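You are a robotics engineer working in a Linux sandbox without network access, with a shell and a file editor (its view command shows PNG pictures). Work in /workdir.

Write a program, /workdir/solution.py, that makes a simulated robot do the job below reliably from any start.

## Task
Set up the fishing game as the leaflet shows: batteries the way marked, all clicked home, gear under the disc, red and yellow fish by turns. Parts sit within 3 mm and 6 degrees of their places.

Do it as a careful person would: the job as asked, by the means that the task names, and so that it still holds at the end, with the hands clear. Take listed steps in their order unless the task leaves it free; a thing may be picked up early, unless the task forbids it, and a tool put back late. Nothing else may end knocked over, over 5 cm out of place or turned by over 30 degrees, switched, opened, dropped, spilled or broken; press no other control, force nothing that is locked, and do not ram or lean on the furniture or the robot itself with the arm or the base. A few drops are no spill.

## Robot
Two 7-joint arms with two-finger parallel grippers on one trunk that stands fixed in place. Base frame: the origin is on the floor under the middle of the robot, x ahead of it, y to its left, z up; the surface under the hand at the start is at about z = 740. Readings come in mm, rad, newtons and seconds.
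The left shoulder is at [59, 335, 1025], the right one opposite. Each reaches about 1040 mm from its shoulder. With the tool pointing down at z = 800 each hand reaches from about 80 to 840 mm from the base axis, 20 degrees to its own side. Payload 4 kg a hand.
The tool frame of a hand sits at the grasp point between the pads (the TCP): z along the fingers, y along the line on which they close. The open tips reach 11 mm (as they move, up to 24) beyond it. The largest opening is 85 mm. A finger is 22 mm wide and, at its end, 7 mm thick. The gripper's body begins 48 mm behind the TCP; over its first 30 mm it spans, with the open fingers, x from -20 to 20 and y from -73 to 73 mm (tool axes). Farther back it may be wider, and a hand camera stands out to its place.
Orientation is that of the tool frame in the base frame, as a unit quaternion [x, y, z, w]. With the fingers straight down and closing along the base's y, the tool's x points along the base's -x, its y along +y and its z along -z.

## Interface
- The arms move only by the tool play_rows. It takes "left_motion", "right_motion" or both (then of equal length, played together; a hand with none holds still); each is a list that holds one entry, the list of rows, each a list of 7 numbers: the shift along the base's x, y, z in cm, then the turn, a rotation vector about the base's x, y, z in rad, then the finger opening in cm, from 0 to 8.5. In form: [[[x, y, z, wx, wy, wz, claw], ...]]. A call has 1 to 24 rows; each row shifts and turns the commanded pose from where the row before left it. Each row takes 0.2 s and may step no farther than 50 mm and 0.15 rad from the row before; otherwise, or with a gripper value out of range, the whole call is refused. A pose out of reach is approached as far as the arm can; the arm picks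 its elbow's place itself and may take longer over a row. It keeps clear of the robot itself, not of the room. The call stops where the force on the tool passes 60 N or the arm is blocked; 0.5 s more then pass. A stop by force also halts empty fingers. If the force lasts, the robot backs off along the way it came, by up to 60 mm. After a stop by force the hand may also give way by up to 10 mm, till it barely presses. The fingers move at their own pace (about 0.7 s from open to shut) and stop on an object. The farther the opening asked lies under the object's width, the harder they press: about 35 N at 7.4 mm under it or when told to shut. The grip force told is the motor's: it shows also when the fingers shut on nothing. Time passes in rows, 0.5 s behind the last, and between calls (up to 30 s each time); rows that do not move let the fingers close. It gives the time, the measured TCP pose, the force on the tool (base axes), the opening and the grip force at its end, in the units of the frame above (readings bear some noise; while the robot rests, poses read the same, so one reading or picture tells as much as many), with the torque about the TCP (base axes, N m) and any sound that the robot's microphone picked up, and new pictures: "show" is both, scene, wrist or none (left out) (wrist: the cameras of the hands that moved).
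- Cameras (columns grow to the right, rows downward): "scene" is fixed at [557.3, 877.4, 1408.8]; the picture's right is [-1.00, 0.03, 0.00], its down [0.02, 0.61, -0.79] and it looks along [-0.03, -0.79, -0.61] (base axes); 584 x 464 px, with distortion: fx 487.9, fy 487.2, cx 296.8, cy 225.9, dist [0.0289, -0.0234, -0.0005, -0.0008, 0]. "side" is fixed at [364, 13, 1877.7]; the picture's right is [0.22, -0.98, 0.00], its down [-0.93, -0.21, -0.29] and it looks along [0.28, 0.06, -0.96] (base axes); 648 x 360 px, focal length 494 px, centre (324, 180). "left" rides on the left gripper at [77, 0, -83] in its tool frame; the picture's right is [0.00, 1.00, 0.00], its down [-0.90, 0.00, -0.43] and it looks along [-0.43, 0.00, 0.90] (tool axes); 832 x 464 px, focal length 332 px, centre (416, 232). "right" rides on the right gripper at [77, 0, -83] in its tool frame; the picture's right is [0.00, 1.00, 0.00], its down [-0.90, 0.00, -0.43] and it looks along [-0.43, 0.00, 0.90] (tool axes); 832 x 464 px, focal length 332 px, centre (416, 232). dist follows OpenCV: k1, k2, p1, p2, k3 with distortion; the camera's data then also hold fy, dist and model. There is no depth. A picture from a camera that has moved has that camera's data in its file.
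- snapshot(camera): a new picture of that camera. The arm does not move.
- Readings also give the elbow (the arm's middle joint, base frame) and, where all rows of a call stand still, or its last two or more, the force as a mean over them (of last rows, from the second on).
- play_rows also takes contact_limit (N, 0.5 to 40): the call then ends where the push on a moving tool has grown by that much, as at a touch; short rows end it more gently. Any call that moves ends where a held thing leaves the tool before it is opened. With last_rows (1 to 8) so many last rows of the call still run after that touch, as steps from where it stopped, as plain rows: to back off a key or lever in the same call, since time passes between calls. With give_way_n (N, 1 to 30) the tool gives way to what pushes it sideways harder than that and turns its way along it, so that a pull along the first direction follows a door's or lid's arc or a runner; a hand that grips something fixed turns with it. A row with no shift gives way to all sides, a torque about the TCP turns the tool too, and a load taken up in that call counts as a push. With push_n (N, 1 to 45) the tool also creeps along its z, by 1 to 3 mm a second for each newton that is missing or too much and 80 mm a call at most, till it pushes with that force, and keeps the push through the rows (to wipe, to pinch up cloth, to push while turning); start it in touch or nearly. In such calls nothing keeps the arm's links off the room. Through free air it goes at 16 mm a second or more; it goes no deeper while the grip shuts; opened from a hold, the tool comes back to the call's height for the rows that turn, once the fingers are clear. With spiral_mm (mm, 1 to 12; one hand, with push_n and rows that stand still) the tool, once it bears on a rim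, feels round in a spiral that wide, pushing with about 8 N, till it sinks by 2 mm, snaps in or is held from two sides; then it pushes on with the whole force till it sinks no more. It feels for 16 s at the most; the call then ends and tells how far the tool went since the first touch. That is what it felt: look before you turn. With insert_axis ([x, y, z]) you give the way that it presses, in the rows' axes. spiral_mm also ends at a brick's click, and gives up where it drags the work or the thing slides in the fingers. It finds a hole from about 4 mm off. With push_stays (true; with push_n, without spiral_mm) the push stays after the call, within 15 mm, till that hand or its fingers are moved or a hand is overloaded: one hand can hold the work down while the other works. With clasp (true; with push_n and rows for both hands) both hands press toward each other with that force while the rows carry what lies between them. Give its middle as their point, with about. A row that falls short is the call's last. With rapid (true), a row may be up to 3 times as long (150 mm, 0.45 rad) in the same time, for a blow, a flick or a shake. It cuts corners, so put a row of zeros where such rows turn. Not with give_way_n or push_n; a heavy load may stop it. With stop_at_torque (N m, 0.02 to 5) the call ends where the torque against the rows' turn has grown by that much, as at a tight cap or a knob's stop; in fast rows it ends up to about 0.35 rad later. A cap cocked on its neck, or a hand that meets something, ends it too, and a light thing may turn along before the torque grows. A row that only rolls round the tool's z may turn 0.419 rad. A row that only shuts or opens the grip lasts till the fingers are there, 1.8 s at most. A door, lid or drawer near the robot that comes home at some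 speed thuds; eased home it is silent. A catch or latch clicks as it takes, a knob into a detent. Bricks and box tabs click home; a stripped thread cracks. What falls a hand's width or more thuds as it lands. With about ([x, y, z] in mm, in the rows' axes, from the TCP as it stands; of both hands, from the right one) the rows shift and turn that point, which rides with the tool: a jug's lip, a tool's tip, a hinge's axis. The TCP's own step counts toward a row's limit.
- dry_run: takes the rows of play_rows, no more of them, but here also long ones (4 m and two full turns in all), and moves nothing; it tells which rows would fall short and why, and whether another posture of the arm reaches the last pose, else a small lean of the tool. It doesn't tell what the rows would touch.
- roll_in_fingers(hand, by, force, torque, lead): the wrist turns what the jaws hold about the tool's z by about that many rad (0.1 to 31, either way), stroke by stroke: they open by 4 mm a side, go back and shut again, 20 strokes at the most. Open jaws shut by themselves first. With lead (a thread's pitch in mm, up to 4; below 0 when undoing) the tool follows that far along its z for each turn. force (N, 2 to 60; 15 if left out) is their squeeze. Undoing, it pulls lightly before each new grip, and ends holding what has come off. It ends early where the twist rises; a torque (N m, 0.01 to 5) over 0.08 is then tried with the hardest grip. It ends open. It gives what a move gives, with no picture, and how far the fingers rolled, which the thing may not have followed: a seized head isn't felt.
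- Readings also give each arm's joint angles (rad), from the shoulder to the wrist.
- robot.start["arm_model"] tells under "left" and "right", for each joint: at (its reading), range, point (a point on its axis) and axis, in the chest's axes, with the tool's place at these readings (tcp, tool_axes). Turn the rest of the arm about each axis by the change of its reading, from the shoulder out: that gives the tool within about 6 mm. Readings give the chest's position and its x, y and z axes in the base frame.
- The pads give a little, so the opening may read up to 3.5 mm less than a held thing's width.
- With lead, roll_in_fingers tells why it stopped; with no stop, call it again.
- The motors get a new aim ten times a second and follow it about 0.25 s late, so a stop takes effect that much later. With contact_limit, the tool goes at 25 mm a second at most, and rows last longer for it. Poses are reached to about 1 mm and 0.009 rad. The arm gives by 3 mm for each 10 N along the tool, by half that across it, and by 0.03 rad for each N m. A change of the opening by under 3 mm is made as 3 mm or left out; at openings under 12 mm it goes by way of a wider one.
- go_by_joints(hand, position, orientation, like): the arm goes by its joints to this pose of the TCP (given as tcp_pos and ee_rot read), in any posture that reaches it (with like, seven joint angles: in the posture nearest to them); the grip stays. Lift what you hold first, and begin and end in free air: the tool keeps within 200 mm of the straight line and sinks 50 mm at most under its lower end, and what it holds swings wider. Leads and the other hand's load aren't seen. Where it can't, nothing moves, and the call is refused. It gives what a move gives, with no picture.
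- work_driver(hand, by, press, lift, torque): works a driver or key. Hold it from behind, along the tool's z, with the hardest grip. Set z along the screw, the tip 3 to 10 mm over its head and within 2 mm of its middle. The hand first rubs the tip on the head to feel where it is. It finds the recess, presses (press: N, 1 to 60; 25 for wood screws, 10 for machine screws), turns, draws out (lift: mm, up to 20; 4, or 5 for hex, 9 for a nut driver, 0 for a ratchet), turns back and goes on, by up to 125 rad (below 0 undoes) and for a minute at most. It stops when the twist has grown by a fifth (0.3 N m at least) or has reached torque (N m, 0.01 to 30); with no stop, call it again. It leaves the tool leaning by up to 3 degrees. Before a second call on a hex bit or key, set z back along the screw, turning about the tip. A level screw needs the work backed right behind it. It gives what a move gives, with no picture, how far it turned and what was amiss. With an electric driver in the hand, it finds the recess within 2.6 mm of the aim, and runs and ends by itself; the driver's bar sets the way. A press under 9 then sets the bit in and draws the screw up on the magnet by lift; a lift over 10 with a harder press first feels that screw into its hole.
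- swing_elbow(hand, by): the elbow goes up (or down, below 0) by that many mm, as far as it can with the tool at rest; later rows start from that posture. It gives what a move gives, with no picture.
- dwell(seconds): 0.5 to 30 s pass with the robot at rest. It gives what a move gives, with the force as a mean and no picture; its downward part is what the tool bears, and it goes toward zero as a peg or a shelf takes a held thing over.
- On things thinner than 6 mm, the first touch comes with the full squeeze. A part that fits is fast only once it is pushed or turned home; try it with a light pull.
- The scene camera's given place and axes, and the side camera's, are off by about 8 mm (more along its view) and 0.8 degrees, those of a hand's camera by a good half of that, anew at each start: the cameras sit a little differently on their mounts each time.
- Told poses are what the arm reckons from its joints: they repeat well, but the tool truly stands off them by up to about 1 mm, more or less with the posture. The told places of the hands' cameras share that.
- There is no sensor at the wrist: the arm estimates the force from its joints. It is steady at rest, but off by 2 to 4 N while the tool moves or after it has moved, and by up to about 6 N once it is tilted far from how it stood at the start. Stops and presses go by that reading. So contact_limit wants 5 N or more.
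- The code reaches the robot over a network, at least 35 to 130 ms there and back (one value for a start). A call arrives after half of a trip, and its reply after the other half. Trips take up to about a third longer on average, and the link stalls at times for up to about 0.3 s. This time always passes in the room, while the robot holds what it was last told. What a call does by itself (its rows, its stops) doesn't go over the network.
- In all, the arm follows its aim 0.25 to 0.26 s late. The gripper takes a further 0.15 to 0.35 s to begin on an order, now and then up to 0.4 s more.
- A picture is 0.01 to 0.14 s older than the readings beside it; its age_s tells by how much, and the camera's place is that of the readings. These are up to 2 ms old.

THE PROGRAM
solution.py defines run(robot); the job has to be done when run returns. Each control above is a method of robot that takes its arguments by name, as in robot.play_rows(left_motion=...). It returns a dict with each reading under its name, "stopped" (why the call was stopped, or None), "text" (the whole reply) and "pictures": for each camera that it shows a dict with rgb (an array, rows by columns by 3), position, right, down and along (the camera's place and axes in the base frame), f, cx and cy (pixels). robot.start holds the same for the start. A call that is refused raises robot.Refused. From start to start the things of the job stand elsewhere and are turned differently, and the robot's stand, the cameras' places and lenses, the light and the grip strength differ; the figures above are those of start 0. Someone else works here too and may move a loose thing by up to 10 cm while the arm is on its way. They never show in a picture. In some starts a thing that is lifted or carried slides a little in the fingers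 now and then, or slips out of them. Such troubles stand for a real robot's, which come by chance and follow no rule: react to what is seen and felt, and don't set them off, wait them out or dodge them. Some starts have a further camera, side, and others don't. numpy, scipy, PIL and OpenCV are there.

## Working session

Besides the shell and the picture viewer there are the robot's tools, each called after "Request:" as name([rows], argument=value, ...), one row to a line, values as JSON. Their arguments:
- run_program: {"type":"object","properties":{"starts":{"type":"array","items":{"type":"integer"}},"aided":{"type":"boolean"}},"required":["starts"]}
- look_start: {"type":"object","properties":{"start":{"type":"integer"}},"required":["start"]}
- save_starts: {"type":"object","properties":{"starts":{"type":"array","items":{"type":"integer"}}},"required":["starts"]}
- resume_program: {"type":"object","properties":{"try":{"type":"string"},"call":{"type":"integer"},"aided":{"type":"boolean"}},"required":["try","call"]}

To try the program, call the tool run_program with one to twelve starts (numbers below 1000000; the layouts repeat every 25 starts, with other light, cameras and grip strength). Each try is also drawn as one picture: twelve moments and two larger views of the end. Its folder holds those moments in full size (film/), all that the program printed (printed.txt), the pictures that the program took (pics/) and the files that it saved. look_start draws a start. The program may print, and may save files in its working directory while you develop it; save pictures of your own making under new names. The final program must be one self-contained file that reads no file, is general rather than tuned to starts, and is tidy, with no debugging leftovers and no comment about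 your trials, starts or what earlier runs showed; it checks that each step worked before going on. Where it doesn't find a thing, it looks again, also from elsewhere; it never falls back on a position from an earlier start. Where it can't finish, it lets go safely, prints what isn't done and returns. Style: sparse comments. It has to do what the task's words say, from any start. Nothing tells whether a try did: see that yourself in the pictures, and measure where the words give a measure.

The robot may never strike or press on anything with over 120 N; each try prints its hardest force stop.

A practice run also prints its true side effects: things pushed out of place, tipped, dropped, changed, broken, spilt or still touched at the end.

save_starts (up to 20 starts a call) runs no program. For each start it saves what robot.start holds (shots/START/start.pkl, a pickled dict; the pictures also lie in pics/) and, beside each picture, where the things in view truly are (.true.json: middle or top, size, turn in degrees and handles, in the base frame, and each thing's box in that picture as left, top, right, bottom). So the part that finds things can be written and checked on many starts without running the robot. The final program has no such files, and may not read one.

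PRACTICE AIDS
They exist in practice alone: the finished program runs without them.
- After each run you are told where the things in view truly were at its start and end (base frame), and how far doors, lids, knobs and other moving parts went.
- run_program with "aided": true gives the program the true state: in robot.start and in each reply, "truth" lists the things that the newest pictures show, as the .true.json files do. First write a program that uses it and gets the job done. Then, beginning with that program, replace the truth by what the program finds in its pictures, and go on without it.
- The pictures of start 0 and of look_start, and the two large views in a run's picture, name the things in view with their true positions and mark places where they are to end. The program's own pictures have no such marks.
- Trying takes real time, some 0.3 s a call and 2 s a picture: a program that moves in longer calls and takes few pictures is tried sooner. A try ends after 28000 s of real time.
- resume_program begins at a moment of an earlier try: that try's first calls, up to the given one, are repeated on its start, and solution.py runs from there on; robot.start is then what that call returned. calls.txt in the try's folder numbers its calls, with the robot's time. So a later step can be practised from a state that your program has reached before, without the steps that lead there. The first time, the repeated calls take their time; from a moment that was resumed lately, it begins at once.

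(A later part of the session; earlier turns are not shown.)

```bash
    def P(*a): print(f"{S['t']:.0f}s p{len(LOG) - 1} c{len(CALLS)}", *a, file=out, flush=True)
    def pp(T): return f"{T[:3, 3]} yaw {wrap(heading(T[:3, 1]) - 90):.0f} tilt {angle_between(T[:3, 2], Z * np.sign(T[2, 2] + .3)):.0f}"
    def tr(th):
        c = [t for t in S['truth'] or [] if NAMES.get(t['name']) is th.kind]
        if not c: return ''
        t = min(c, key=lambda t: norm(t['centre'] - th.middle)); return f"TRUE d{th.middle - t['centre']} yaw {t['yaw']} tilt {t['tilt']}"
    def pack(r):
        d = {k: v for k, v in r.items() if k not in ('pictures', 'arm_model')}
        d['text'] = '\n'.join(l for l in r.get('text', '').split('\n') if 'heard' in l or 'reach' in l)
        d['pictures'] = {}
        for n in ('left', 'right'):
            if n in r.get('pictures', {}):
                d['pictures'][n] = len(LOG); S['truth'] = r.get('truth')
                LOG.append(dict(tag=f"{r['time_s']:.0f}s", arm=n, png=cv2.imencode('.png', r['pictures'][n]['rgb'])[1], tool=frame(r[n + '_tcp_pos'], Rotation.from_quat(r[n + '_ee_rot']).as_matrix()), w=r[n + '_width'], truth=r.get('truth')))
        return d
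    class R:
        start = robot.start; Refused = robot.Refused
        def __getattr__(s, name):
            def f(**k):
                r = getattr(robot, name)(**k); S['t'] = r['time_s']; CALLS.append((name, k, pack(r)))
                if name != 'play_rows': P(name, k)
                if CALLS[-1][2]['text']: P('   TEXT', CALLS[-1][2]['text'][:260])
                if r['stopped'] and 'as was asked' not in r['stopped']: P('   STOP', r['stopped'][:200])
                return r
            return f
    START = pack(robot.start)
    def hook(cls, name, after):
        f = getattr(cls, name)
        def g(s, *a, **k):
            t = time.process_time()
            try: r = f(s, *a, **k)
            except Trouble as e:
                if not hasattr(e, 'told'): e.told = 1; P('TROUBLE in', name, e, pp(s.arm.pose), 'w', s.arm.width)
                raise
            after(s, r, time.process_time() - t, *a); return r
        setattr(cls, name, g)
    hook(Planner, 'choose', lambda s, r, t, *a: P('  plan', a[1].kind.name, f'{r.cost:.1f} ({t:.1f}s)', *([r.arm.name, 'w', r.width, pp(r.thing.pose @ inverse(r.hold)), '->', 'seat' if r.seat.carrier else 'TABLE', pp(r.goal @ inverse(r.hold)), '| thing', pp(r.thing.pose), tr(r.thing)] if r.arm else [pp(x.pose) for x in a[0]])))
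    hook(Job, 'take', lambda s, r, t, *a: P(' took w', s.arm.width))
    hook(Job, 'see_held', lambda s, r, t, *a: P('   held', getattr(s.scene.held, 'slide', ''), getattr(s.scene.held, 'tight', ''), pp(s.scene.held.pose), tr(s.scene.held)))
    hook(Job, 'line_up', lambda s, r, t, *a: P('  lined', f'{r.cost:.1f}', np.round(getattr(s.scene.base, 'match', 0), 2).tolist(), pp(s.scene.base.pose), tr(s.scene.base)))
    hook(Job, 'put', lambda s, r, t, *a: P(' put', a[0].thing.kind.name, f"short {getattr(s, 'short', 0):.1f}", tr(a[0].thing)))
    hook(Job, 'press', lambda s, r, t, *a: P(' press', r, f"short {getattr(s, 'short', 0):.1f}", tr(a[0].part)))
    hook(Job, 'in_place', lambda s, r, t, *a: P(' in_place', r, getattr(a[0].part, 'off', ''), pp(a[0].part.pose)))
    hook(Job, 'calibrate_arm', lambda s, r, t, *a: P('calibrated', s.arm.name, s.arm.camera.mount[:3, 3]))
    for n in ('approach', 'fill', 'recover'): hook(Job, n, lambda *a: None)
    hook(Job, 'fit_part', lambda s, r, t, *a: P('DONE', a[0].kind.name, f'cpu {t:.0f}'))
    notice = Scene.notice
    def noticed(s, view):
        before = list(s.things); notice(s, view)
        m = [f"-{t.kind.name}{t.middle.round()}" for t in before if t not in s.things] + [f"+{t.kind.name}{t.middle.round()}t{angle_between(t.pose[:3, 2], Z):.0f}" for t in s.things if t not in before]
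        if m: P('   scene', *m)
        for l in LOG:
            if np.allclose(l['tool'], view.tool) and 'things' not in l: l['things'] = [(t.kind.name, t.pose) for t in s.things]; l['mount'] = view.camera.mount; l['gain'] = view.camera.gain
    Scene.notice = noticed
    try: _run(R())
    except Exception: P(traceback.format_exc()); print('CRASH', traceback.format_exc()[-300:])
    finally:
        P('END'); pickle.dump(LOG, open('log.pkl', 'wb')); pickle.dump((START, CALLS), open('calls.pkl', 'wb'))
E
cat > build.sh <<'E'
#!/bin/bash
cd /workdir; cat src/*.py > solution.py; [ "$1" = final ] || cat ${1:-dev/debug.py} >> solution.py; python3 -m py_compile solution.py && wc -l solution.py
E
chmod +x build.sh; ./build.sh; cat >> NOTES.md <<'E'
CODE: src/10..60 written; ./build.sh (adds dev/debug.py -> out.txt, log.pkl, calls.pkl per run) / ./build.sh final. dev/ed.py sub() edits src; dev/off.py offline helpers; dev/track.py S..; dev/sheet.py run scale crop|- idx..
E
python3 dev/track.py 7 20 13| grep -E "BAD|LOST|yaws|missing|START| -[a-z]|rror|line"
```

```text
1515 solution.py
START 7 [869. 103.]
0 start 3.6 17 BAD battery[0.8  0.97] ([2.2, 3.4, -0.2], 0, 0); BAD rod0 ([0.8, 3.7, -0.1], 0, 23)
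5 base 0.6 16 LOSThub cap
7 pond d 1.0 15 LOSTyellow fish; disc ([-0.1, 0.7, 0.1], 0, 0)
9 yellow 1.1 16 LOSTred fish; BAD yellow fish ([3.0, 2.3, -0.0], 0, -2); BAD battery[0.76 0.54] ([340.7, 445.5, -0.2], 132, 0)
10 red to 0.9 13 LOSTred fish; LOSTyellow fish; LOSTyellow fish; -battery
13 base 0.9 13 LOSThub cap; BAD gear ([2.6, 14.0, 0.0], 0, -1)
19 batter 0.3 12 LOSTbattery; LOSTyellow fish; cover ([-0.5, -0.4, -0.2], 0, 0)
yaws [('disc', 0), ('holde', 0), ('red f', 1), ('rod', -5), ('rod', 0), ('gear', 0), ('red f', -1)]
missing [('battery', 1), ('red fish', 2), ('yellow fish', 0)]
START 20 [845. -17.]
0 start 3.9 13 BAD cover[0.97 0.86] ([1.1, -4.1, -0.0], 0, 1); BAD red fish[0.8 1. ] ([-2.4, -3.2, -0.0], 0, -10); BAD yellow fish[0.77 1.  ] ([-2.1, -2.9, 0.0], 0, -1); BAD gear[0.96 0.95] ([-0.1, -6.2, 0.0], 0, 2)
6 base 0.3 16 LOSTred fish
8 red to 3.3 17 LOSTred fish; LOSTred fish; red fish ([0.6, 0.0, -0.1], 0, -1); BAD battery[0.72 0.99] ([-41.3, 490.2, -0.2], 140, 0); BAD battery[0.75 0.61] ([74.1, 389.0, -0.2], 61, 0)
9 yellow 1.1 17 yellow fish ([-0.6, -0.4, -0.0], 0, 1); BAD battery ([79.3, 387.8, -0.2], 68, 0)
10 red to 1.0 16 -battery; -battery
11 in 0.5 15 LOSTrod
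13 base 1.2 16 LOSTcover; BAD rod ([-3.3, 2.2, -0.2], 0, -175); BAD yellow fish[0.73 1.  ] ([-81.3, -445.2, -0.0], 0, 26)
14 drive  0.8 15 -yellow fish; gear ([0.4, -0.2, 0.0], 0, 1)
16 toy fi 0.5 16 BAD rod ([-11.3, -3.7, 0.0], 0, -163)
17 round  0.9 14 LOSTrod; LOSThub cap
18 round  0.6 12 LOSTholder; -rod; battery ([0.9, -0.6, -0.3], 0, 0)
yaws [('disc', 0), ('yello', 0), ('yello', 2), ('yello', 3), ('gear', 0), ('red f', 4), ('red f', -1), ('holde', 0), ('rod', 0), ('rod', 0)]
missing [('red fish', 2)]
START 13 [ 869. -119.]
0 start 3.9 13 BAD cover[0.92 0.79] ([-5.7, -1.1, 0.0], 0, -88)
1 start 1.8 15 LOSTred fish; LOSTgear
5 base 1.8 17 LOSTcover; BAD yellow fish[0.77 1.  ] ([60.2, -448.0, 0.0], 0, -151)
7 pond d 0.4 16 LOSTred fish; disc ([-0.1, 0.6, -0.1], 0, 0)
8 red to 1.3 17 BAD gear[0.99 0.38] ([15.7, 957.6, 0.1], 0, 30)
11 in 2.3 15 LOSTred fish; LOSTyellow fish; LOSTred fish; BAD yellow fish ([57.1, -450.3, 0.0], 0, -152)
12 base 1.6 14 LOSTyellow fish; LOSTred fish
13 base 1.5 14 -yellow fish; BAD yellow fish[0.79 0.99] ([7.0, -483.3, -0.0], 0, -163)
14 drive  1.0 14 -yellow fish; gear ([0.3, -1.3, -0.0], 0, -5); BAD yellow fish[0.82 1.  ] ([46.8, -495.5, -7.9], 88, 174)
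15 toy fi 1.7 15 rod ([0.1, -0.5, -0.0], 0, 2); BAD yellow fish ([47.3, -498.5, -7.9], 88, -180)
16 toy fi 0.3 15 rod ([-0.2, -0.9, 0.0], 0, 6); BAD yellow fish ([47.8, -496.9, -7.9], 88, 180)
18 round  0.4 15 BAD yellow fish ([46.5, -500.1, -7.9], 88, 178)
19 batter 0.4 15 BAD yellow fish ([47.0, -498.5, -7.9], 88, -179); cover ([0.5, -1.4, -0.1], 0, -1)
yaws [('disc', 0), ('holde', 0), ('yello', -3), ('rod', 3), ('rod', 8), ('gear', 1), ('gear', 30), ('red f', -13), ('yello', -179)]
missing [('red fish', 1), ('yellow fish', 2), ('gear', 2)]
```

```bash
cd /workdir && ls . src dev runs && cat build.sh && wc -l src/* && cat src/10* src/20*
```

```text
.:
__pycache__
build.sh
dev
mont.py
pics
runs
shots
solution.py
src
start0
tmp
tools_layout.py
tools_montage.py

dev:
ba2.py
ba_base.py
colors.py
debug.py
ed.py
lib0.py
lib1.py
off.py
ortho.py
parts.py
proto1.py
section.py
sheet.py
tones.py
track.py
vis0.py

runs:
003_start0
004_start4
005_start4
006_start4
007_start0
007_start10
007_start13
007_start20
007_start23
007_start7
008_start8

src:
10_geometry.py
20_parts.py
30_vision.py
35_scene.py
40_arm.py
50_plan.py
60_job.py
#!/bin/bash
cd /workdir; cat src/*.py > solution.py; [ "$1" = final ] || cat ${1:-dev/debug.py} >> solution.py; python3 -m py_compile solution.py && wc -l solution.py
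  116 src/10_geometry.py
  140 src/20_parts.py
  194 src/30_vision.py
  329 src/35_scene.py
  130 src/40_arm.py
  157 src/50_plan.py
  383 src/60_job.py
 1449 total
"""Sets up the fishing game. Lengths are in mm and angles in degrees; poses are 4 x 4 matrices."""
from copy import copy
from dataclasses import dataclass, field
from functools import lru_cache

import cv2
import numpy as np
from scipy.spatial import ConvexHull
from scipy.spatial.transform import Rotation

TABLE = 740.0
X, Y, Z = np.eye(3)


# ---------------------------------------------------------------- geometry

def frame(position=(0, 0, 0), axes=np.eye(3)):
    pose = np.eye(4)
    pose[:3, :3], pose[:3, 3] = axes, position
    return pose


def turn(vector):
    return Rotation.from_rotvec(np.radians(vector)).as_matrix()


def turn_of(axes):
    return np.degrees(Rotation.from_matrix(axes).as_rotvec())


def flat(x, y, z, yaw=0.0):
    return frame((x, y, z), turn(Z * yaw))


def inverse(pose):
    return frame(-pose[:3, 3] @ pose[:3, :3], pose[:3, :3].T)


def apply(pose, points):
    return np.asarray(points, float) @ pose[:3, :3].T + pose[:3, 3]


def shifted(pose, by):
    return frame(pose[:3, 3] + by, pose[:3, :3])


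def turned_about(pose, vector, point):
    axes = turn(vector)
    return frame(point - axes @ point, axes) @ pose


def norm(vector):
    return np.linalg.norm(vector, axis=-1)


def unit(vector):
    return vector / (norm(vector) + 1e-12)


def wrap(angle, period=360):
    return (angle + period / 2) % period - period / 2


def heading(vector):
    return np.degrees(np.arctan2(vector[1], vector[0]))


def angle_between(a, b):
    return np.degrees(np.arccos(np.clip(unit(a) @ unit(b), -1, 1)))


def angle_about(a, b, axis):
    return np.degrees(np.arctan2(np.cross(a, b) @ axis, a @ b))


def swing(a, b):
    """The shortest turn vector that takes direction a to direction b."""
    return unit(np.cross(a, b)) * angle_between(a, b)


def polar(radius, angle):
    return radius * np.array([np.cos(np.radians(angle)), np.sin(np.radians(angle))])


def pointing_down(position, yaw):
    """A tool pose whose camera looks toward the heading yaw."""
    return frame(position, turn(Z * yaw) @ np.diag([-1.0, 1, -1]))


def nudged(pose, change, point):
    """The pose turned about a point and shifted; change holds the shift, then the turn."""
    return shifted(turned_about(pose, change[3:], point), change[:3])


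def spaced(start, end, step):
    return np.linspace(start, end, int(np.ceil(np.max(np.abs(np.subtract(end, start))) / step)) + 1)


def circle(radius, z, at=(0, 0), step=2):
    angles = np.linspace(0, 360, int(2 * np.pi * radius / step) + 8, endpoint=False)
    return np.c_[at + polar(radius, angles).T, np.full(len(angles), z)]


def lathe(profile, at=(0, 0), step=2):
    """Points on the surface that a profile of (radius, z) pairs sweeps about the z axis."""
    return np.vstack([circle(*ring, at, step) for a, b in zip(profile, profile[1:])
                      for ring in spaced(a, b, step)])


def box(x0, x1, y0, y1, z0, z1, step=2):
    """Points on the faces of a box."""
    grid = np.stack(np.meshgrid(spaced(x0, x1, step), spaced(y0, y1, step), spaced(z0, z1, step)), -1)
    grid = grid.reshape(-1, 3)
    return grid[((grid == [x0, y0, z0]) | (grid == [x1, y1, z1])).any(1)]


# ---------------------------------------------------------------- shapes

WOOD, PALE, BLACK, RED, PINK, YELLOW, GREEN, TEAL, BLUE, HOLE, ANY = (1 << bit for bit in range(11))
UPRIGHT, ON_SIDE, ON_EDGE, UPSIDE_DOWN = (turn(v) for v in (0 * X, 90 * Y, -90 * X, 180 * X))


def paleness(rgb):
    return rgb.min(-1) / (rgb.max(-1) + 1e-3)


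def greyness(rgb):
    return np.clip(paleness(rgb), 0.66, 0.8) * 5


def darkness(rgb):
    return -np.log(rgb.mean(-1) + 0.03)


@dataclass(eq=False)
class Kind:
    """Convex pieces with their tones, in the order in which they cover each other from above.

    Patches are pieces that show without a sharp outline. Marks are points at which a cue is
    high; they tell the turn about z where the outline does not. Grips are (point, closing
    directions or None for any across z, width, how far the tips reach past the point, cost).
    """
    name: str
    count: int
    tone: int
    pieces: list
    rests: tuple = (UPRIGHT,)
    round: bool = True
    period: float = 360
    patches: tuple = ()
    marks: np.ndarray = None
    cue: object = darkness
    grips: tuple = ()

    def __post_init__(self):
        self.skin = np.vstack([points for points, _ in [*self.pieces, *self.patches]])
        self.pieces, self.patches = ([(corners(points), tone) for points, tone in group]
                                     for group in (self.pieces, self.patches))
        self.hull = corners(self.skin)
        self.middle = (self.hull.min(0) + self.hull.max(0)) / 2 * (Z if self.round else 1)
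        self.radius = norm(self.hull - self.middle).max()
        self.spins = wrap(np.arange(0, self.period, 1.5 if self.round else 180), self.period)

    def resting(self, axes, place, floor):
        """The pose with these axes whose middle is over the place and whose foot is on the floor."""
        x, y = place[:2] - (axes @ self.middle)[:2]
        return frame((x, y, floor - (self.hull @ axes[2]).min()), axes)


def corners(points):
    return points[ConvexHull(points if np.ptp(points[:, 2]) else points[:, :2]).vertices]


def fish(colour, tone):
    body = lathe([(0, 0), (10.5, 0), (11.1, 4), (11.7, 10), (12, 18), (12, 26), (10.7, 33), (8.5, 38), (7, 40), (0, 40)])
    eyes = [(*polar(11.6, angle + aside), 30.5) for angle in (-125, -55) for aside in range(-15, 16, 5)]
    return Kind(f"{colour} fish", 3, tone, [(body, tone), (circle(6.5, 40), ANY)], (UPRIGHT, turn(88 * Y)),
                marks=np.array(eyes), cue=paleness, grips=[((0, 0, 24), None, 24, 6, 0)])


SOCKETS = [(146, 64), (146, -64)]
TUBES = [(-28, 51), (28, 51)]
POCKETS = [polar(54, angle) for angle in range(0, 360, 60)]
REEL = lathe([(0, 2.5), (9, 2.5), (9, 10.5), (0, 10.5)]) @ turn(90 * X).T + 75 * Z
BASE = Kind("base", 1, BLUE, [
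    (np.vstack([box(80.3, 171.7, -79.7, 79.7, 14, 19), box(81.2, 170.8, -78.8, 78.8, 20, 20)]), BLUE),
    (lathe([(81.9, 14), (81.9, 46), (80.3, 48), (77, 48)]), BLUE),
    (box(97, 167, -35, 35, 20, 20), ANY),
    *[(box(x, x + 4.3, -31.5, 31.5, 20, 44), ANY) for x in (102, 157.7)],
    *[(box(102, 162, y - 1.5, y + 1.5, 20, 36), ANY) for y in (-30, 0, 30)],
    *[(lathe([(10.9, 20), (10.9, 50), (7, 50)], at), BLUE) for at in SOCKETS],
    (lathe([(11, 20), (11, 32), (5, 32)]), ANY), (circle(11, 32), PALE),
    (lathe([(5, 32), (5, 70), (3.2, 73), (0, 73)]), ANY), (box(55, 61, -3, 3, 20, 31), ANY)],
    round=False, patches=[(box(-98, 182, -95, 95, 0, 14, 3), WOOD), (lathe([(0, 20), (77, 20)]), BLUE),
                          (box(106, 158, -28, 28, 20, 20), PALE)])
HOLDER = Kind("holder", 1, WOOD, [
    (box(-45, 45, -70, 70, 0, 10), WOOD), *[(lathe([(10, 10), (10, 40), (8, 40)], at), ANY) for at in TUBES]],
    round=False, marks=np.vstack([circle(radius, 40, at) for at in TUBES for radius in (2, 6)]))
LEAFLET = Kind("leaflet", 1, PALE, [(box(0, 300, -212, 212, 0, 2) @ turn(-55 * Y).T, ANY)], round=False)
BATTERY = Kind("battery", 2, RED, [
    (lathe([(0, -24), (12.8, -24), (12.8, 9)]), BLACK), (lathe([(12.8, 9), (12.8, 24), (0, 24)]), RED)],
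    (ON_SIDE, UPRIGHT), grips=[((0, 0, 0), None, 25.6, 4, 0), ((0, 0, 1), [Z, -Z], 50, 6, 3)])
COVER = Kind("cover", 1, YELLOW, [
    (box(-32.8, 32.8, -35, 35, 0, 23), YELLOW), (box(-15.5, 15.5, -7, 7, 23, 36), YELLOW)],
    (UPRIGHT, ON_SIDE, ON_EDGE, UPSIDE_DOWN), round=False, period=180,
    grips=[((0, 0, 30), [Y, -Y], 14, 4.5, 0), ((0, 0, 14), [X, -X], 65.6, 8, 2), ((0, 0, 14), [Y, -Y], 70, 8, 2)])
GEAR = Kind("gear", 1, PALE, [
    (lathe([(0, 0), (13.5, 0), (13.5, 11), (0, 11)]), ANY), (circle(12.9, 11), PALE),
    (box(-3.25, 3.25, -3.25, 3.25, 11, 11), HOLE)],
    period=90, marks=box(-2.8, 2.8, -2.8, 2.8, 11, 11, 1), grips=[((0, 0, 7), None, 26.7, 4, 0)])
DISC = Kind("disc", 1, TEAL, [
    (lathe([(0, 8.5), (75, 8.5), (75, 27), (17, 27)]), TEAL), *[(circle(13, 27, at), HOLE) for at in POCKETS],
    (lathe([(17, 27), (17, 41), (0, 41)]), TEAL), (circle(5.3, 41), HOLE)],
    period=60, marks=np.vstack([circle(11, 27, at, 8) for at in POCKETS]), grips=[((0, 0, 35), None, 34, 5.5, 0)],
    patches=[(lathe([(75, 0), (75, 8.5)]), GREEN)])
CAP = Kind("hub cap", 1, PINK, [
    (lathe([(0, 0), (14.8, 0), (14.8, 12.5), (7, 15)]), PINK), (lathe([(6.4, 15), (6.4, 17.5), (0, 18)]), YELLOW)],
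    (UPRIGHT, ON_SIDE, UPSIDE_DOWN), grips=[((0, 0, 7), None, 29.7, 4, 0)])
ROD = Kind("rod", 2, GREEN, [
    (lathe([(0, 0), (5.9, 0), (5.9, 62), (3.35, 66)]), GREEN), (lathe([(3.35, 66), (2.3, 140), (0, 140)]), GREEN),
    (REEL, ANY), (lathe([(3.5, 98), (3.5, 109)], (5, 0)), ANY)],
    (UPRIGHT, ON_EDGE), marks=REEL[::5], cue=greyness,
    grips=[((0, 0, 128), None, 5.4, 14, 0), ((0, 0, 42), None, 11.8, 4, 2)])
RED_FISH, YELLOW_FISH = fish("red", RED), fish("yellow", YELLOW)
FLOORS = [BASE, DISC, HOLDER, COVER]
KINDS = [DISC, HOLDER, COVER, BATTERY, CAP, RED_FISH, YELLOW_FISH, ROD, GEAR]


def tip_reach(width):
    return np.sqrt(57.15 ** 2 - (width / 2 - 5.3) ** 2) - 32.7


def both_sides(pieces):
    return [points * (1, side, 1) for points in pieces for side in (1, -1)]


def pads(width):
    y, z = width / 2, tip_reach(width)
    return both_sides([np.vstack([box(-11, 11, y, y + 6.1, z - 37.5, z - 3.5, 4),
                                  box(-8.2, 8.2, y, y + 6.1, z, z, 3)])])


@lru_cache(200)
def fingers(width):
    y, z = width / 2, tip_reach(width)
    link = np.vstack([box(-14, 14, y + 14, y + 24, z - 50, z - 48, 7), box(-14, 14, 30, 73, -75, -75, 10)])
    return pads(width) + both_sides([box(-8, 8, y + 5, y + 13, z - 42, z - 7, 4),
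                                     box(-12, 12, y, y + 15, z - 70, z - 37, 6), link])


PALM = box(-22, 22, -40, 40, -100, -50, 10)
WRIST = np.vstack([box(-20, 20, -70, 70, -100, -48, 10), box(65, 100, -20, 20, -115, -77, 10),
                   box(-62, -37, -18, 18, -122, -78, 10), box(35, 80, -46, 46, -185, -120, 10),
                   lathe([(38, -85), (38, -135), (46, -140), (46, -355)], step=14)])
```

```bash
cd /workdir && cat src/30* src/35*
```

```text
# ---------------------------------------------------------------- pictures

FOCAL, CENTRE, SHAPE = 331.5, np.array([415.5, 231.5]), (464, 832)
TABLE_COLOUR = 0.55 * np.array([1.14, 1, 0.76], np.float32)


def sample(image, uv):
    spots = uv.reshape(len(uv), -1, 2).astype(np.float32)
    return cv2.remap(image, spots, None, cv2.INTER_LINEAR).reshape(uv.shape[:-1] + image.shape[2:])


def grown(mask, pixels):
    return cv2.dilate(mask.astype(np.uint8), np.ones((2 * pixels + 1,) * 2, np.uint8)) > 0


def fill(canvas, uv, value):
    hull = cv2.convexHull(np.round(16 * np.clip(uv, -9000, 9000)).astype(np.int32))
    cv2.fillConvexPoly(canvas, hull, int(value), shift=4)


def balanced(rgb):
    """Evens out the drift of the table's tint across a picture, and the picture's brightness."""
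    shade = np.log(cv2.resize(rgb, None, fx=1 / 8, fy=1 / 8, interpolation=cv2.INTER_AREA) / TABLE_COLOUR)
    tint = shade - shade[..., 1:2]
    table = (shade[..., 1] > -0.9) & (abs(tint @ (1, 0, 0.3)) < 0.05) & (abs(tint[..., 2] + 0.02) < 0.11)
    mean = cv2.GaussianBlur(np.dstack([tint * table[..., None], table]), (0, 0), 7)
    level = shade[..., 1][table].sum() / (table.sum() + 300)
    return rgb * cv2.resize(np.exp(-mean[..., :3] / (mean[..., 3:] + 0.05) - float(level)), SHAPE[::-1])


class Camera:
    def __init__(self):
        self.mount = frame((76.9, 0, -83), turn(-25.49 * Y) @ turn(90 * Z))
        self.gain, self.calibrated = None, False


class View:
    """A hand camera's picture, balanced on the table's colour and sorted into tones."""

    def __init__(self, camera, rgb, tool, width):
        self.camera, self.tool, self.width, self.depth = camera, tool, width, {}
        self.clear = ~grown(self.paint([(points, ANY) for points in fingers(width) + [PALM]], tool), 2)
        rgb = rgb + np.float32(0.5)
        if camera.gain is None:
            uv = self.project(box(280, 800, -550, 450, TABLE, TABLE, 10))
            colours = sample(rgb, uv[sample(self.clear.astype(np.float32), uv) == 1])
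            tints = np.log(colours / colours[:, 1:2])
            typical = colours[norm(tints - np.median(tints, 0)) < 0.12]
            camera.gain = TABLE_COLOUR / typical.mean(0)
        self.rgb = balanced(rgb * camera.gain)
        hue, vivid, value = cv2.split(cv2.cvtColor(cv2.GaussianBlur(self.rgb, (0, 0), 0.7), cv2.COLOR_RGB2HSV))
        hue = (hue + 90) % 360 - 90

        def band(low, high, least):
            return (hue > low) & (hue <= high) & (vivid > least)
        rules = {RED: band(-3, 18, 0.55), PINK: band(-40, 0, 0.3) | band(0, 10, 0.3) & (vivid < 0.6),
                 YELLOW: band(38, 64, 0.63) | band(45, 64, 0.4) & (value > 0.6),
                 GREEN: band(68, 150, 0.33), TEAL: band(150, 201, 0.2), BLUE: band(201, 245, 0.33),
                 BLACK: (value < 0.3) & (vivid < 0.33) | (value < 0.5) & (vivid < 0.2),
                 PALE: (value > 0.25) & (vivid < 0.24), WOOD: band(18, 35, 0.39)}
        self.tones = sum(np.uint16(tone) * rule for tone, rule in rules.items())

    @property
    def pose(self):
        return self.tool @ self.camera.mount

    def project(self, points, pose=None):
        seen = apply(inverse(self.pose if pose is None else pose), points)
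        return seen[..., :2] / np.maximum(seen[..., 2:], 5) * FOCAL + CENTRE

    def ground(self, uv, z):
        """Where the rays of these pixels meet the height z."""
        slopes = (np.asarray(uv) - CENTRE) / FOCAL
        rays = slopes @ self.pose[:3, :2].T + self.pose[:3, 2]
        return self.pose[:3, 3] + rays * (z - self.pose[2, 3]) / np.minimum(rays[..., 2:], -0.01)

    def paint(self, pieces, pose, corner=(0, 0), scale=1, shape=SHAPE):
        canvas = np.zeros(shape, np.uint16)
        from_below = (self.pose[:3, 3] - pose[:3, 3]) @ pose[:3, 2] < 0
        for points, tone in pieces[::-1 if from_below else 1]:
            fill(canvas, (self.project(apply(pose, points)) - corner) * scale, tone)
        return canvas

    def depths(self, points):
        """A coarse depth picture of the points."""
        depth = np.full(np.floor_divide(SHAPE, 4), 9999, np.float32)
        cells = (self.project(points) // 4).astype(int)[:, ::-1]
        inside = ((cells >= 0) & (cells < depth.shape)).all(1)
        np.minimum.at(depth, tuple(cells[inside].T), norm(points[inside] - self.pose[:3, 3]).astype(np.float32))
        return cv2.erode(depth, np.ones((3, 3), np.uint8))

    def outline(self, pieces, pose, clear):
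        """Points of the pieces that lie on a visible edge, with their pixels, normals and tones."""
        found = []
        for points, tone in pieces:
            if tone == ANY:
                continue
            uv = self.project(apply(pose, points))
            order = cv2.convexHull(uv.astype(np.float32), returnPoints=False)[:, 0]
            order = np.r_[order, order[0]]
            sides = np.diff(uv[order], axis=0)
            lengths = np.r_[0, np.cumsum(norm(sides))]
            along = np.arange(1, lengths[-1], np.clip(lengths[-1] / 150, 1.5, 20))
            side = sides[np.searchsorted(lengths, along) - 1]
            spots = np.column_stack([np.interp(along, lengths, values) for values in points[order].T])
            found.append(np.c_[spots, side[:, ::-1] * (1, -1) / norm(side)[:, None], np.full(len(side), tone)])
        points, normals, tones = np.split(np.vstack(found), [3, 5], axis=1)
        uv = self.project(apply(pose, points))
        across = np.round(uv[:, None] + normals[:, None] * np.array([-1.5, 2, 4])[:, None])
        same = sample(self.paint(pieces, pose), across) == tones
        keep = (same == (True, False, False)).all(1) & sample(clear.astype(np.uint8), across).all(1)
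        return points[keep], uv[keep], normals[keep], tones[keep].astype(int)

    def edges(self, pieces, pose, clear, reach):
        """The outline's points that have an edge within reach, those edges, and their share."""
        points, uv, normals, tones = self.outline(pieces, pose, clear)
        if not len(points):
            return points, uv, normals, 0

        def across(steps):
            return uv[:, None] + normals[:, None] * steps[:, None]
        steps = np.arange(-reach - 3, reach + 3.1, 0.5)
        inside = np.where(tones == HOLE, -4 * np.log(sample(self.rgb, across(steps)).mean(2) + 0.03),
                          sample(self.tones, np.round(across(steps))) & tones > 0)
        drop = cv2.filter2D(inside, -1, -np.sign(np.arange(-6.0, 7))[None] / 6)
        hidden = 1 - sample(clear.astype(np.uint8), np.round(across(steps)))
        drop = (drop * (1 - cv2.dilate(hidden, np.ones((1, 9), np.uint8))))[:, 6:-6]
        best = np.argmax(drop * (1 - np.abs(steps[6:-6]) / (4 * reach)), 1)
        found = drop[np.arange(len(best)), best] > 0.45
        uv = uv + normals * steps[6 + best, None]
        for _ in range(2):
            colours = sample(self.rgb, across(np.arange(-3, 3.1, 0.5)))
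            outer = colours[:, -2:].mean(1, keepdims=True)
            contrast = colours[:, :2].mean(1, keepdims=True) - outer
            part = ((colours - outer) * contrast).sum(2) / ((contrast ** 2).sum(2) + 1e-6)
            uv = uv + normals * 7.5 * (np.clip(part, 0.2, 0.8)[:, 2:-2].mean(1, keepdims=True) - 0.5)
        return points[found], uv[found], normals[found], found.mean()


def fit(sights, poses_for, spread, reaches):
    """The changes, each within about its spread, that lay outlines on the pictures' edges.

    Sights are (view, pieces, clear pixels, weight); poses_for(changes) gives a pose for each.
    """
    spread = np.asarray(spread, float)
    change = np.zeros(len(spread))
    for reach in reaches:
        edges = [view.edges(pieces, pose, clear, reach)
                 for (view, pieces, clear, _), pose in zip(sights, poses_for(change))]
        trust = np.concatenate([np.full(len(found[0]), 75 * sight[3] / max(len(found[0]), 30))
                                for sight, found in zip(sights, edges)])

        def gaps(trial):
            return np.concatenate([((sight[0].project(apply(pose, points)) - uv) * normals).sum(1)
                                   for sight, pose, (points, uv, normals, _) in zip(sights, poses_for(trial), edges)])
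        gap = gaps(change)
        slopes = np.column_stack([(gaps(change + step) - gap) / 0.01 for step in 0.01 * np.eye(len(spread))])
        step = np.zeros(len(spread))
        for softness in (2, 3, 5, 5):
            weighted = slopes.T * trust / (1 + ((gap + slopes @ step) * softness / reach) ** 2)
            step = -np.linalg.solve(weighted @ slopes + np.diag(spread ** -2), weighted @ gap + change / spread ** 2)
        change += step
    return change


def likeness(view, kind, pose, tones, clear, slack=0.0):
    """How well the picture shows the kind within slack mm of the pose: the match, the part in sight, the pose."""
    middle = apply(pose, kind.middle)
    uv = view.project(apply(pose, kind.hull))
    low, high = np.maximum(uv.min(0), -300), np.minimum(uv.max(0), np.add(SHAPE[::-1], 300))
    if (high - low < 4).any():
        return 0, 0, pose
    scale = min(1, (120 if kind.radius > 45 else 40) / np.sqrt(np.prod(high - low)))
    play = int(np.ceil(slack * scale * FOCAL / norm(middle - view.pose[:3, 3])))
    rim = 10 if kind.radius > 100 else 3
    corner, size = np.floor(low) - rim / scale, ((high - low) * scale).astype(int) + 2 * rim + 2
    model = view.paint(kind.pieces, pose, corner, scale, size[::-1])
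    shrink = np.c_[scale * np.eye(2), play - scale * corner]
    tones, clear = (cv2.warpAffine(image.astype(np.uint16), shrink, size + 2 * play, flags=cv2.INTER_NEAREST)
                    for image in (tones, clear))

    def overlap(image, stencil):
        return cv2.matchTemplate((image * clear).astype(np.float32), stencil.astype(np.float32), cv2.TM_CCORR)
    own = {tone for _, tone in kind.pieces if tone < HOLE}
    body = (model > 0) & (model < HOLE)
    in_sight = overlap(1, body)
    spill = overlap(tones & sum(own) > 0, grown(model, rim) & (model == 0))
    hits = sum(overlap(tones & tone > 0, model == tone) for tone in own)
    match = hits / (np.maximum(in_sight, 0.3 * body.sum()) + spill + 1)
    row, column = np.unravel_index(match.argmax(), match.shape)
    place = view.ground(view.project(middle) + (np.array([column, row]) - play) / scale, middle[2])
    return match[row, column], in_sight[row, column] / (body.sum() + 1), shifted(pose, place - middle)


# ---------------------------------------------------------------- the things on the table

def on_table(points):
    x, y = points[..., 0], points[..., 1]
    return (x > 220) & (x < 1060) & (y > -740) & (y < 620)


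class Relief:
    """A height map of some things."""

    def __init__(self, things):
        self.maps = {0: np.full((650, 900), TABLE, np.float32)}
        for thing in things:
            points = apply(thing.pose, thing.kind.skin)
            np.maximum.at(self.maps[0], self.cells(points), points[:, 2].astype(np.float32))
        self.maps[0] = cv2.morphologyEx(self.maps[0], cv2.MORPH_CLOSE, np.ones((3, 3), np.uint8))

    def cells(self, points):
        return tuple(np.clip((points[:, :2] + (0, 900)) // 2, 0, (649, 899)).astype(int).T)

    def heights(self, points, margin=0):
        if margin not in self.maps:
            disc = cv2.getStructuringElement(cv2.MORPH_ELLIPSE, (margin // 2 * 2 + 1,) * 2)
            self.maps[margin] = cv2.dilate(self.maps[0], disc)
        return self.maps[margin][self.cells(points)]

    def gap(self, points):
        """How high the lowest of the points are above what is under them."""
        foot = points[:, 2].min()
        return foot - float(np.median(self.heights(points[points[:, 2] < foot + 1])))

    def overlap(self, points, margin):
        """How far the points must rise to be clear of all that comes within margin of them sideways."""
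        return float((self.heights(points, margin) - points[:, 2]).max())


@dataclass(eq=False)
class Thing:
    """A thing with its pose, which is relative to its carrier once it is seated on one."""
    kind: Kind
    place: np.ndarray
    carrier: object = None
    sights: list = field(default_factory=list)
    votes: np.ndarray = 0
    view: View = None

    @property
    def pose(self):
        return self.carrier.pose @ self.place if self.carrier else self.place

    @pose.setter
    def pose(self, pose):
        self.place = inverse(self.carrier.pose) @ pose if self.carrier else pose

    @property
    def middle(self):
        return apply(self.pose, self.kind.middle)

    def attach(self, carrier):
        pose, self.carrier = self.pose, carrier
        self.pose, self.sights, self.votes = pose, [], 0

    def refit(self, sights, spread, reaches=(6, 3, 2), axes=UPRIGHT):
        """Fits the pose; spread says how far it may shift along and turn about the axes."""
        pose, middle = self.pose, self.middle

        def changed(change):
            return nudged(pose, (change.reshape(2, 3) @ axes.T).ravel(), middle)
        change = fit(sights, lambda trial: [changed(trial)] * len(sights), spread, reaches)
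        self.pose = changed(change)
        return change

    def spin(self, view, clear, limit=180):
        """Turns the thing about its z to where its marks have shown best."""
        kind = self.kind
        marks = kind.marks @ turn(kind.spins[:, None] * Z).transpose(0, 2, 1)
        uv = view.project(apply(self.pose, marks))
        cue, seen = kind.cue(sample(view.rgb, uv)), sample(clear.astype(np.float32), uv)
        eye = apply(inverse(self.pose), view.pose[:3, 3]) - kind.marks.mean(0)
        if kind.cue is paleness:
            seen = seen * np.clip(5 * (marks * (1, 1, 0.08) / 12) @ unit(eye) - 0.5, 0, 1)
        if seen.max() > 0.5:
            self.votes = self.votes + (seen * (cue - np.median(cue[seen > 0.5]) - 0.1)).sum(1) / norm(eye) ** 3
            best = np.where(abs(kind.spins) <= limit, self.votes, -np.inf).argmax()
            self.place, self.votes = self.place @ flat(0, 0, 0, kind.spins[best]), np.roll(self.votes, -best)


def blobs(mask):
    """Pixel count and middle of each patch, largest first."""
    solid = cv2.morphologyEx(mask.astype(np.uint8), cv2.MORPH_OPEN, np.ones((3, 3), np.uint8))
    _, _, stats, middles = cv2.connectedComponentsWithStats(solid)
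    return sorted(zip(stats[1:, cv2.CC_STAT_AREA], middles[1:]), key=lambda blob: -blob[0])[:12]


def best_pose(view, kind, uv, floor, tones, clear):
    """The resting pose near a pixel that matches the picture best, and its match."""
    def tried(pose, slack, yaw=0):
        pose = turned_about(pose, Z * yaw, apply(pose, kind.middle))
        match, seen, pose = likeness(view, kind, pose, tones, clear, slack * kind.radius + 4)
        return match + 0.15 * (seen - 1), pose

    def best(options, count):
        return sorted(options, key=first, reverse=True)[:count]
    results = []
    for rest in kind.rests:
        place = view.ground(uv, apply(kind.resting(rest, 0 * X, floor), kind.middle)[2])
        sweeps = [range(0, 360, 15), [0], [-10, -5, 0, 5, 10], [-2, 0, 2]]
        if kind.round and abs(rest[2, 2]) > 0.9:
            sweeps = [[0]] * 4
        options = [(0, kind.resting(rest, place, floor))]
        for yaws, slack, count in zip(sweeps, (0.6, 0.2, 0.1, 0.05), (8, 2, 1, 1)):
            options = best([tried(pose, slack, yaw) for _, pose in options for yaw in yaws], count)
        results.append((options[0][0] - 0.06 * (rest is not kind.rests[0]), options[0][1]))
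    return best(results, 1)[0]


def first(pair):
    return pair[0]


def rough_base(view, kind, clear):
    spots = [uv for area, uv in blobs(grown((view.tones & BLUE > 0) & clear, 1))[:3]
             if area > 1500 and on_table(view.ground(uv, TABLE))]
    return max((best_pose(view, kind, uv, TABLE, view.tones, clear) for uv in spots), key=first, default=(0, None))


def shows_bore(view, pose):
    bore, face = (sample(view.rgb, view.project(apply(pose, points))).mean()
                  for points in (box(-2, 2, -2, 2, 11, 11), circle(8, 11)))
    return bore < 0.75 * face


def find_leaflet(views):
    """Seen from above, the leaflet's foot is a long pale strip at the same place in all views."""
    x, y = np.mgrid[650:1050:3, -500:500:3]
    grid = np.dstack([x, y, np.full(x.shape, TABLE)])
    total, count = 0.0067, 0.01
    for view in views:
        colours, clear = (sample(image, view.project(grid)) for image in (view.rgb, view.clear.astype(np.float32)))
        total, count = total + clear * np.clip(colours[..., 2] / (colours[..., 0] + 1e-3), 0.66, 0.8), count + clear
    results = []
    for yaw in range(-20, 21):
        back, side = np.tensordot(turn(-yaw * Z)[:2, :2], np.mgrid[-99:100:3, -240:241:3], 1)
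        paper = (back > 0) & (back < 15) & (abs(side) < 210)
        around = (abs(back) < 15) & (abs(side) < 235) & ~paper
        step = cv2.filter2D(total / count, -1, paper / paper.sum() - around / around.sum())
        results.append((step.max(), flat(*grid.reshape(-1, 3)[step.argmax()], yaw)))
    step, pose = max(results, key=first)
    return [Thing(LEAFLET, pose)] if step > 0.035 else []


def calibrate(camera, views, base):
    """Corrects the camera's mount by its views of the base and of the finger pads."""
    mount, edge = camera.mount, np.zeros(SHAPE, bool)
    edge[:335] = True
    sights = [(view, BASE.pieces, ~grown(~view.clear, 25), 1) for view in views]
    sights += [(view, [(corners(pad), HOLE) for pad in pads(view.width)], edge, 1 / len(views)) for view in views]

    def poses_for(change):
        undo = mount @ inverse(mount @ frame(change[:3], turn(change[3:6])))
        moved = base @ flat(change[6], change[7], 0, change[8])
        return ([view.tool @ undo @ inverse(view.tool) @ moved for view in views]
                + [view.tool @ undo for view in views])
    change = fit(sights, poses_for, [6, 6, 6, 0.6, 0.6, 0.6, 30, 30, 10], (30, 20, 12, 6, 3, 2))
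    if all(view.edges(pieces, pose, clear, 2)[3] > 0.75
           for (view, pieces, clear, _), pose in zip(sights[:len(views)], poses_for(change))):
        camera.mount, camera.calibrated = mount @ frame(change[:3], turn(change[3:6])), True


class Scene:
    def __init__(self):
        self.things, self.kept = [], {}
        self.base, self.held = Thing(BASE, np.eye(4)), None
        self.seated = []

    def of(self, *kinds):
        return [thing for thing in self.things if thing.kind in kinds]

    def loose(self, kind):
        return [thing for thing in self.of(kind) if not thing.carrier]

    def relief(self, *without):
        return Relief([thing for thing in self.things if thing is not self.held and thing not in without])

    def floors(self, kind):
        """The relief of what a thing of this kind may lie on."""
        things = [thing for thing in self.of(*FLOORS) 
                  if kind.grips and thing.kind is not kind and thing is not self.held]
        key = np.round([thing.pose[:3] * (50, 50, 50, 0.3) for thing in things]).tobytes()
        if key not in self.kept:
            self.kept = {**dict(list(self.kept.items())[-4:]), key: Relief(things)}

    def clear_for(self, view, thing):
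        """The pixels at which nothing comes between the camera and the thing."""
        for other in [thing] + self.things:
            if other not in view.depth:
                view.depth[other] = view.depths(apply(other.pose, other.kind.skin))
        own = np.where(view.depth[thing] < 9999, view.depth[thing], norm(thing.middle - view.pose[:3, 3]))
        nearest = np.min([own] + [view.depth[other] for other in self.things if other is not thing], axis=0)
        return view.clear & (nearest > own - 4).repeat(4, 0).repeat(4, 1)

    def settle(self, thing):
        """Rests a thing squarely on what is under it, if it nearly does."""
        kind, axes = thing.kind, thing.pose[:3, :3]
        ups = [turn(Z * yaw) @ rest[2] for rest in kind.rests
               for yaw in ([heading(axes[2]) - heading(rest[2])] if kind.round else [0, 180])]
        lean = min((swing(axes @ up, Z) for up in ups), key=norm)
        if norm(lean) < (2 if kind is ROD else 9):
            thing.pose = turned_about(thing.pose, lean, thing.middle)
        gap = self.floors(kind).gap(apply(thing.pose, kind.skin))
        if -15 < gap < 5:
            thing.pose = shifted(thing.pose, -gap * Z)

    def follow(self, view, thing):
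        """Fits the thing to the picture; false if it is not there, None if the picture cannot tell."""
        kind, clear = thing.kind, self.clear_for(view, thing)
        match, seen, pose = likeness(view, kind, thing.pose, view.tones, clear, 6)
        if seen < (0.12 if kind is BASE else 0.45):
            return None
        if match < 0.5:
            return None if match > 0.2 and (seen < 0.8 or kind is ROD) else False
        distance = norm(view.pose[:3, 3] - thing.middle)
        if thing.view and distance > 280 and seen < 0.7 and kind.grips:
            return None
        if kind is COVER and seen > 0.8:
            other, _, crosswise = likeness(view, kind, pose @ flat(0, 0, 0, 90), view.tones, clear, 4)
            thing.votes += (match - other) * (seen - 0.8) / distance ** 3
            pose, thing.votes = crosswise if thing.votes < 0 else pose, abs(thing.votes)
        sight = (view, kind.pieces, clear, 1)
        thing.pose, thing.view = pose, view
        if kind.grips and distance < 280 and seen > 0.7 and not thing.carrier:
            thing.sights = thing.sights[-2:] + [sight]
            if len(thing.sights) > 1:
                thing.refit(thing.sights, (6, 6, 4, 5, 5, 10))
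        if not thing.carrier:
            self.settle(thing)
        if kind.marks is not None:
            thing.refit([sight], (5, 5, 0.1, 0.1, 0.1, 1), (6, 3))
            thing.spin(view, clear)
        if kind is BASE:
            thing.refit([sight], (5, 5, 0.5, 0.1, 0.1, 5), (10, 5, 3, 2))
            points, _, _, share = view.edges(kind.pieces, thing.pose, clear, 2)
            thing.match = match, seen, len(points), share
            return bool(share > 0.55)
        thing.refit([sight], (5, 5, 0.3, 0.1, 0.1, 10))
        return True

    def search(self, view, kind, tones, clear):
        for area, uv in blobs((tones & kind.tone > 0) & clear):
            place = view.ground(uv, TABLE + 20)
            size = np.sqrt(area) * apply(inverse(view.pose), place)[2] / FOCAL
            if not on_table(place) or size < 0.3 * np.median(np.ptp(kind.hull, axis=0)):
                continue
            match, pose = best_pose(view, kind, uv, TABLE, tones, clear)
            gap = self.floors(kind).gap(apply(pose, kind.skin))
            if gap < -3 and match > 0.3:
                match, pose = best_pose(view, kind, uv, TABLE - gap, tones, clear)
            thing = Thing(kind, pose)
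            if match < 0.5 or not self.follow(view, thing):
                continue
            match, seen, _ = likeness(view, kind, thing.pose, tones, self.clear_for(view, thing) & clear)
            thing.match = match, seen
            if match + 0.15 * (seen - 1) > 0.68 and (kind is not GEAR or shows_bore(view, thing.pose)):
                self.things.append(thing)
                self.explain(view, thing, tones, clear)

    def search_base(self, view):
        """Looks for the base together with the parts that are on it."""
        parts = [(apply(inverse(self.base.pose) @ thing.pose, points), tone if thing.kind in FLOORS else ANY)
                 for thing in self.seated for points, tone in thing.kind.pieces]
        whole = copy(BASE)
        whole.pieces = BASE.pieces + parts
        clear = view.clear
        if self.held:
            clear = clear & (view.paint(self.held.kind.pieces, self.held.pose) == 0)
        match, pose = rough_base(view, whole, clear)
        if match > 0.65:
            self.base.pose = pose
            self.base.refit([(view, whole.pieces, clear, 1)], (10, 10, 0.1, 0.1, 0.1, 10), (20, 10, 5, 3))
            points, _, _, share = view.edges(whole.pieces, self.base.pose, clear, 3)
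            if share > 0.55 and len(points) > 120:
                self.things += [self.base] + self.seated
                self.base.view, view.depth = view, {}

    def search_holder(self, view, tones, clear):
        """Rods that are not known elsewhere count as standing in the holder till it is seen empty."""
        for holder in self.of(HOLDER):
            for at in TUBES:
                rod = Thing(ROD, holder.pose @ flat(*at, 10))
                vacant = all(norm(other.middle - rod.middle) > 25 for other in self.of(ROD))
                found = vacant and self.follow(view, rod)
                if found or found is None and len(self.of(ROD)) < ROD.count:
                    rod.match = 0
                    self.things.append(rod)
                    self.explain(view, rod, tones, clear)

    def explain(self, view, thing, tones, clear):
        """Takes a known thing out of the picture."""
        pieces = thing.kind.pieces + thing.kind.patches
        for tone in {tone for _, tone in pieces}:
            area = grown(view.paint([piece for piece in pieces if piece[1] == tone], thing.pose), 3)
            if thing.kind in FLOORS:
                tones[area] &= ~np.uint16(tone)
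            else:
                clear[area] = False

    def notice(self, view):
        """Brings the list of things up to date with a new picture."""
        if self.base in self.things and self.follow(view, self.base) is False:
            self.things = [thing for thing in self.things if thing not in [self.base] + self.seated]
        if self.base not in self.things:
            self.search_base(view)
        if self.base not in self.things:
            return
        for kind in KINDS:
            for thing in self.loose(kind):
                if self.follow(view, thing) is False:
                    self.things.remove(thing)
        tones, clear = view.tones.copy(), view.clear.copy()
        for thing in self.things:
            self.explain(view, thing, tones, clear)
        for kind in KINDS:
            if kind is ROD:
                self.search_holder(view, tones, clear)
            if sum(thing.view is view or bool(thing.carrier) for thing in self.of(kind)) < kind.count:
                self.search(view, kind, tones, clear)
```

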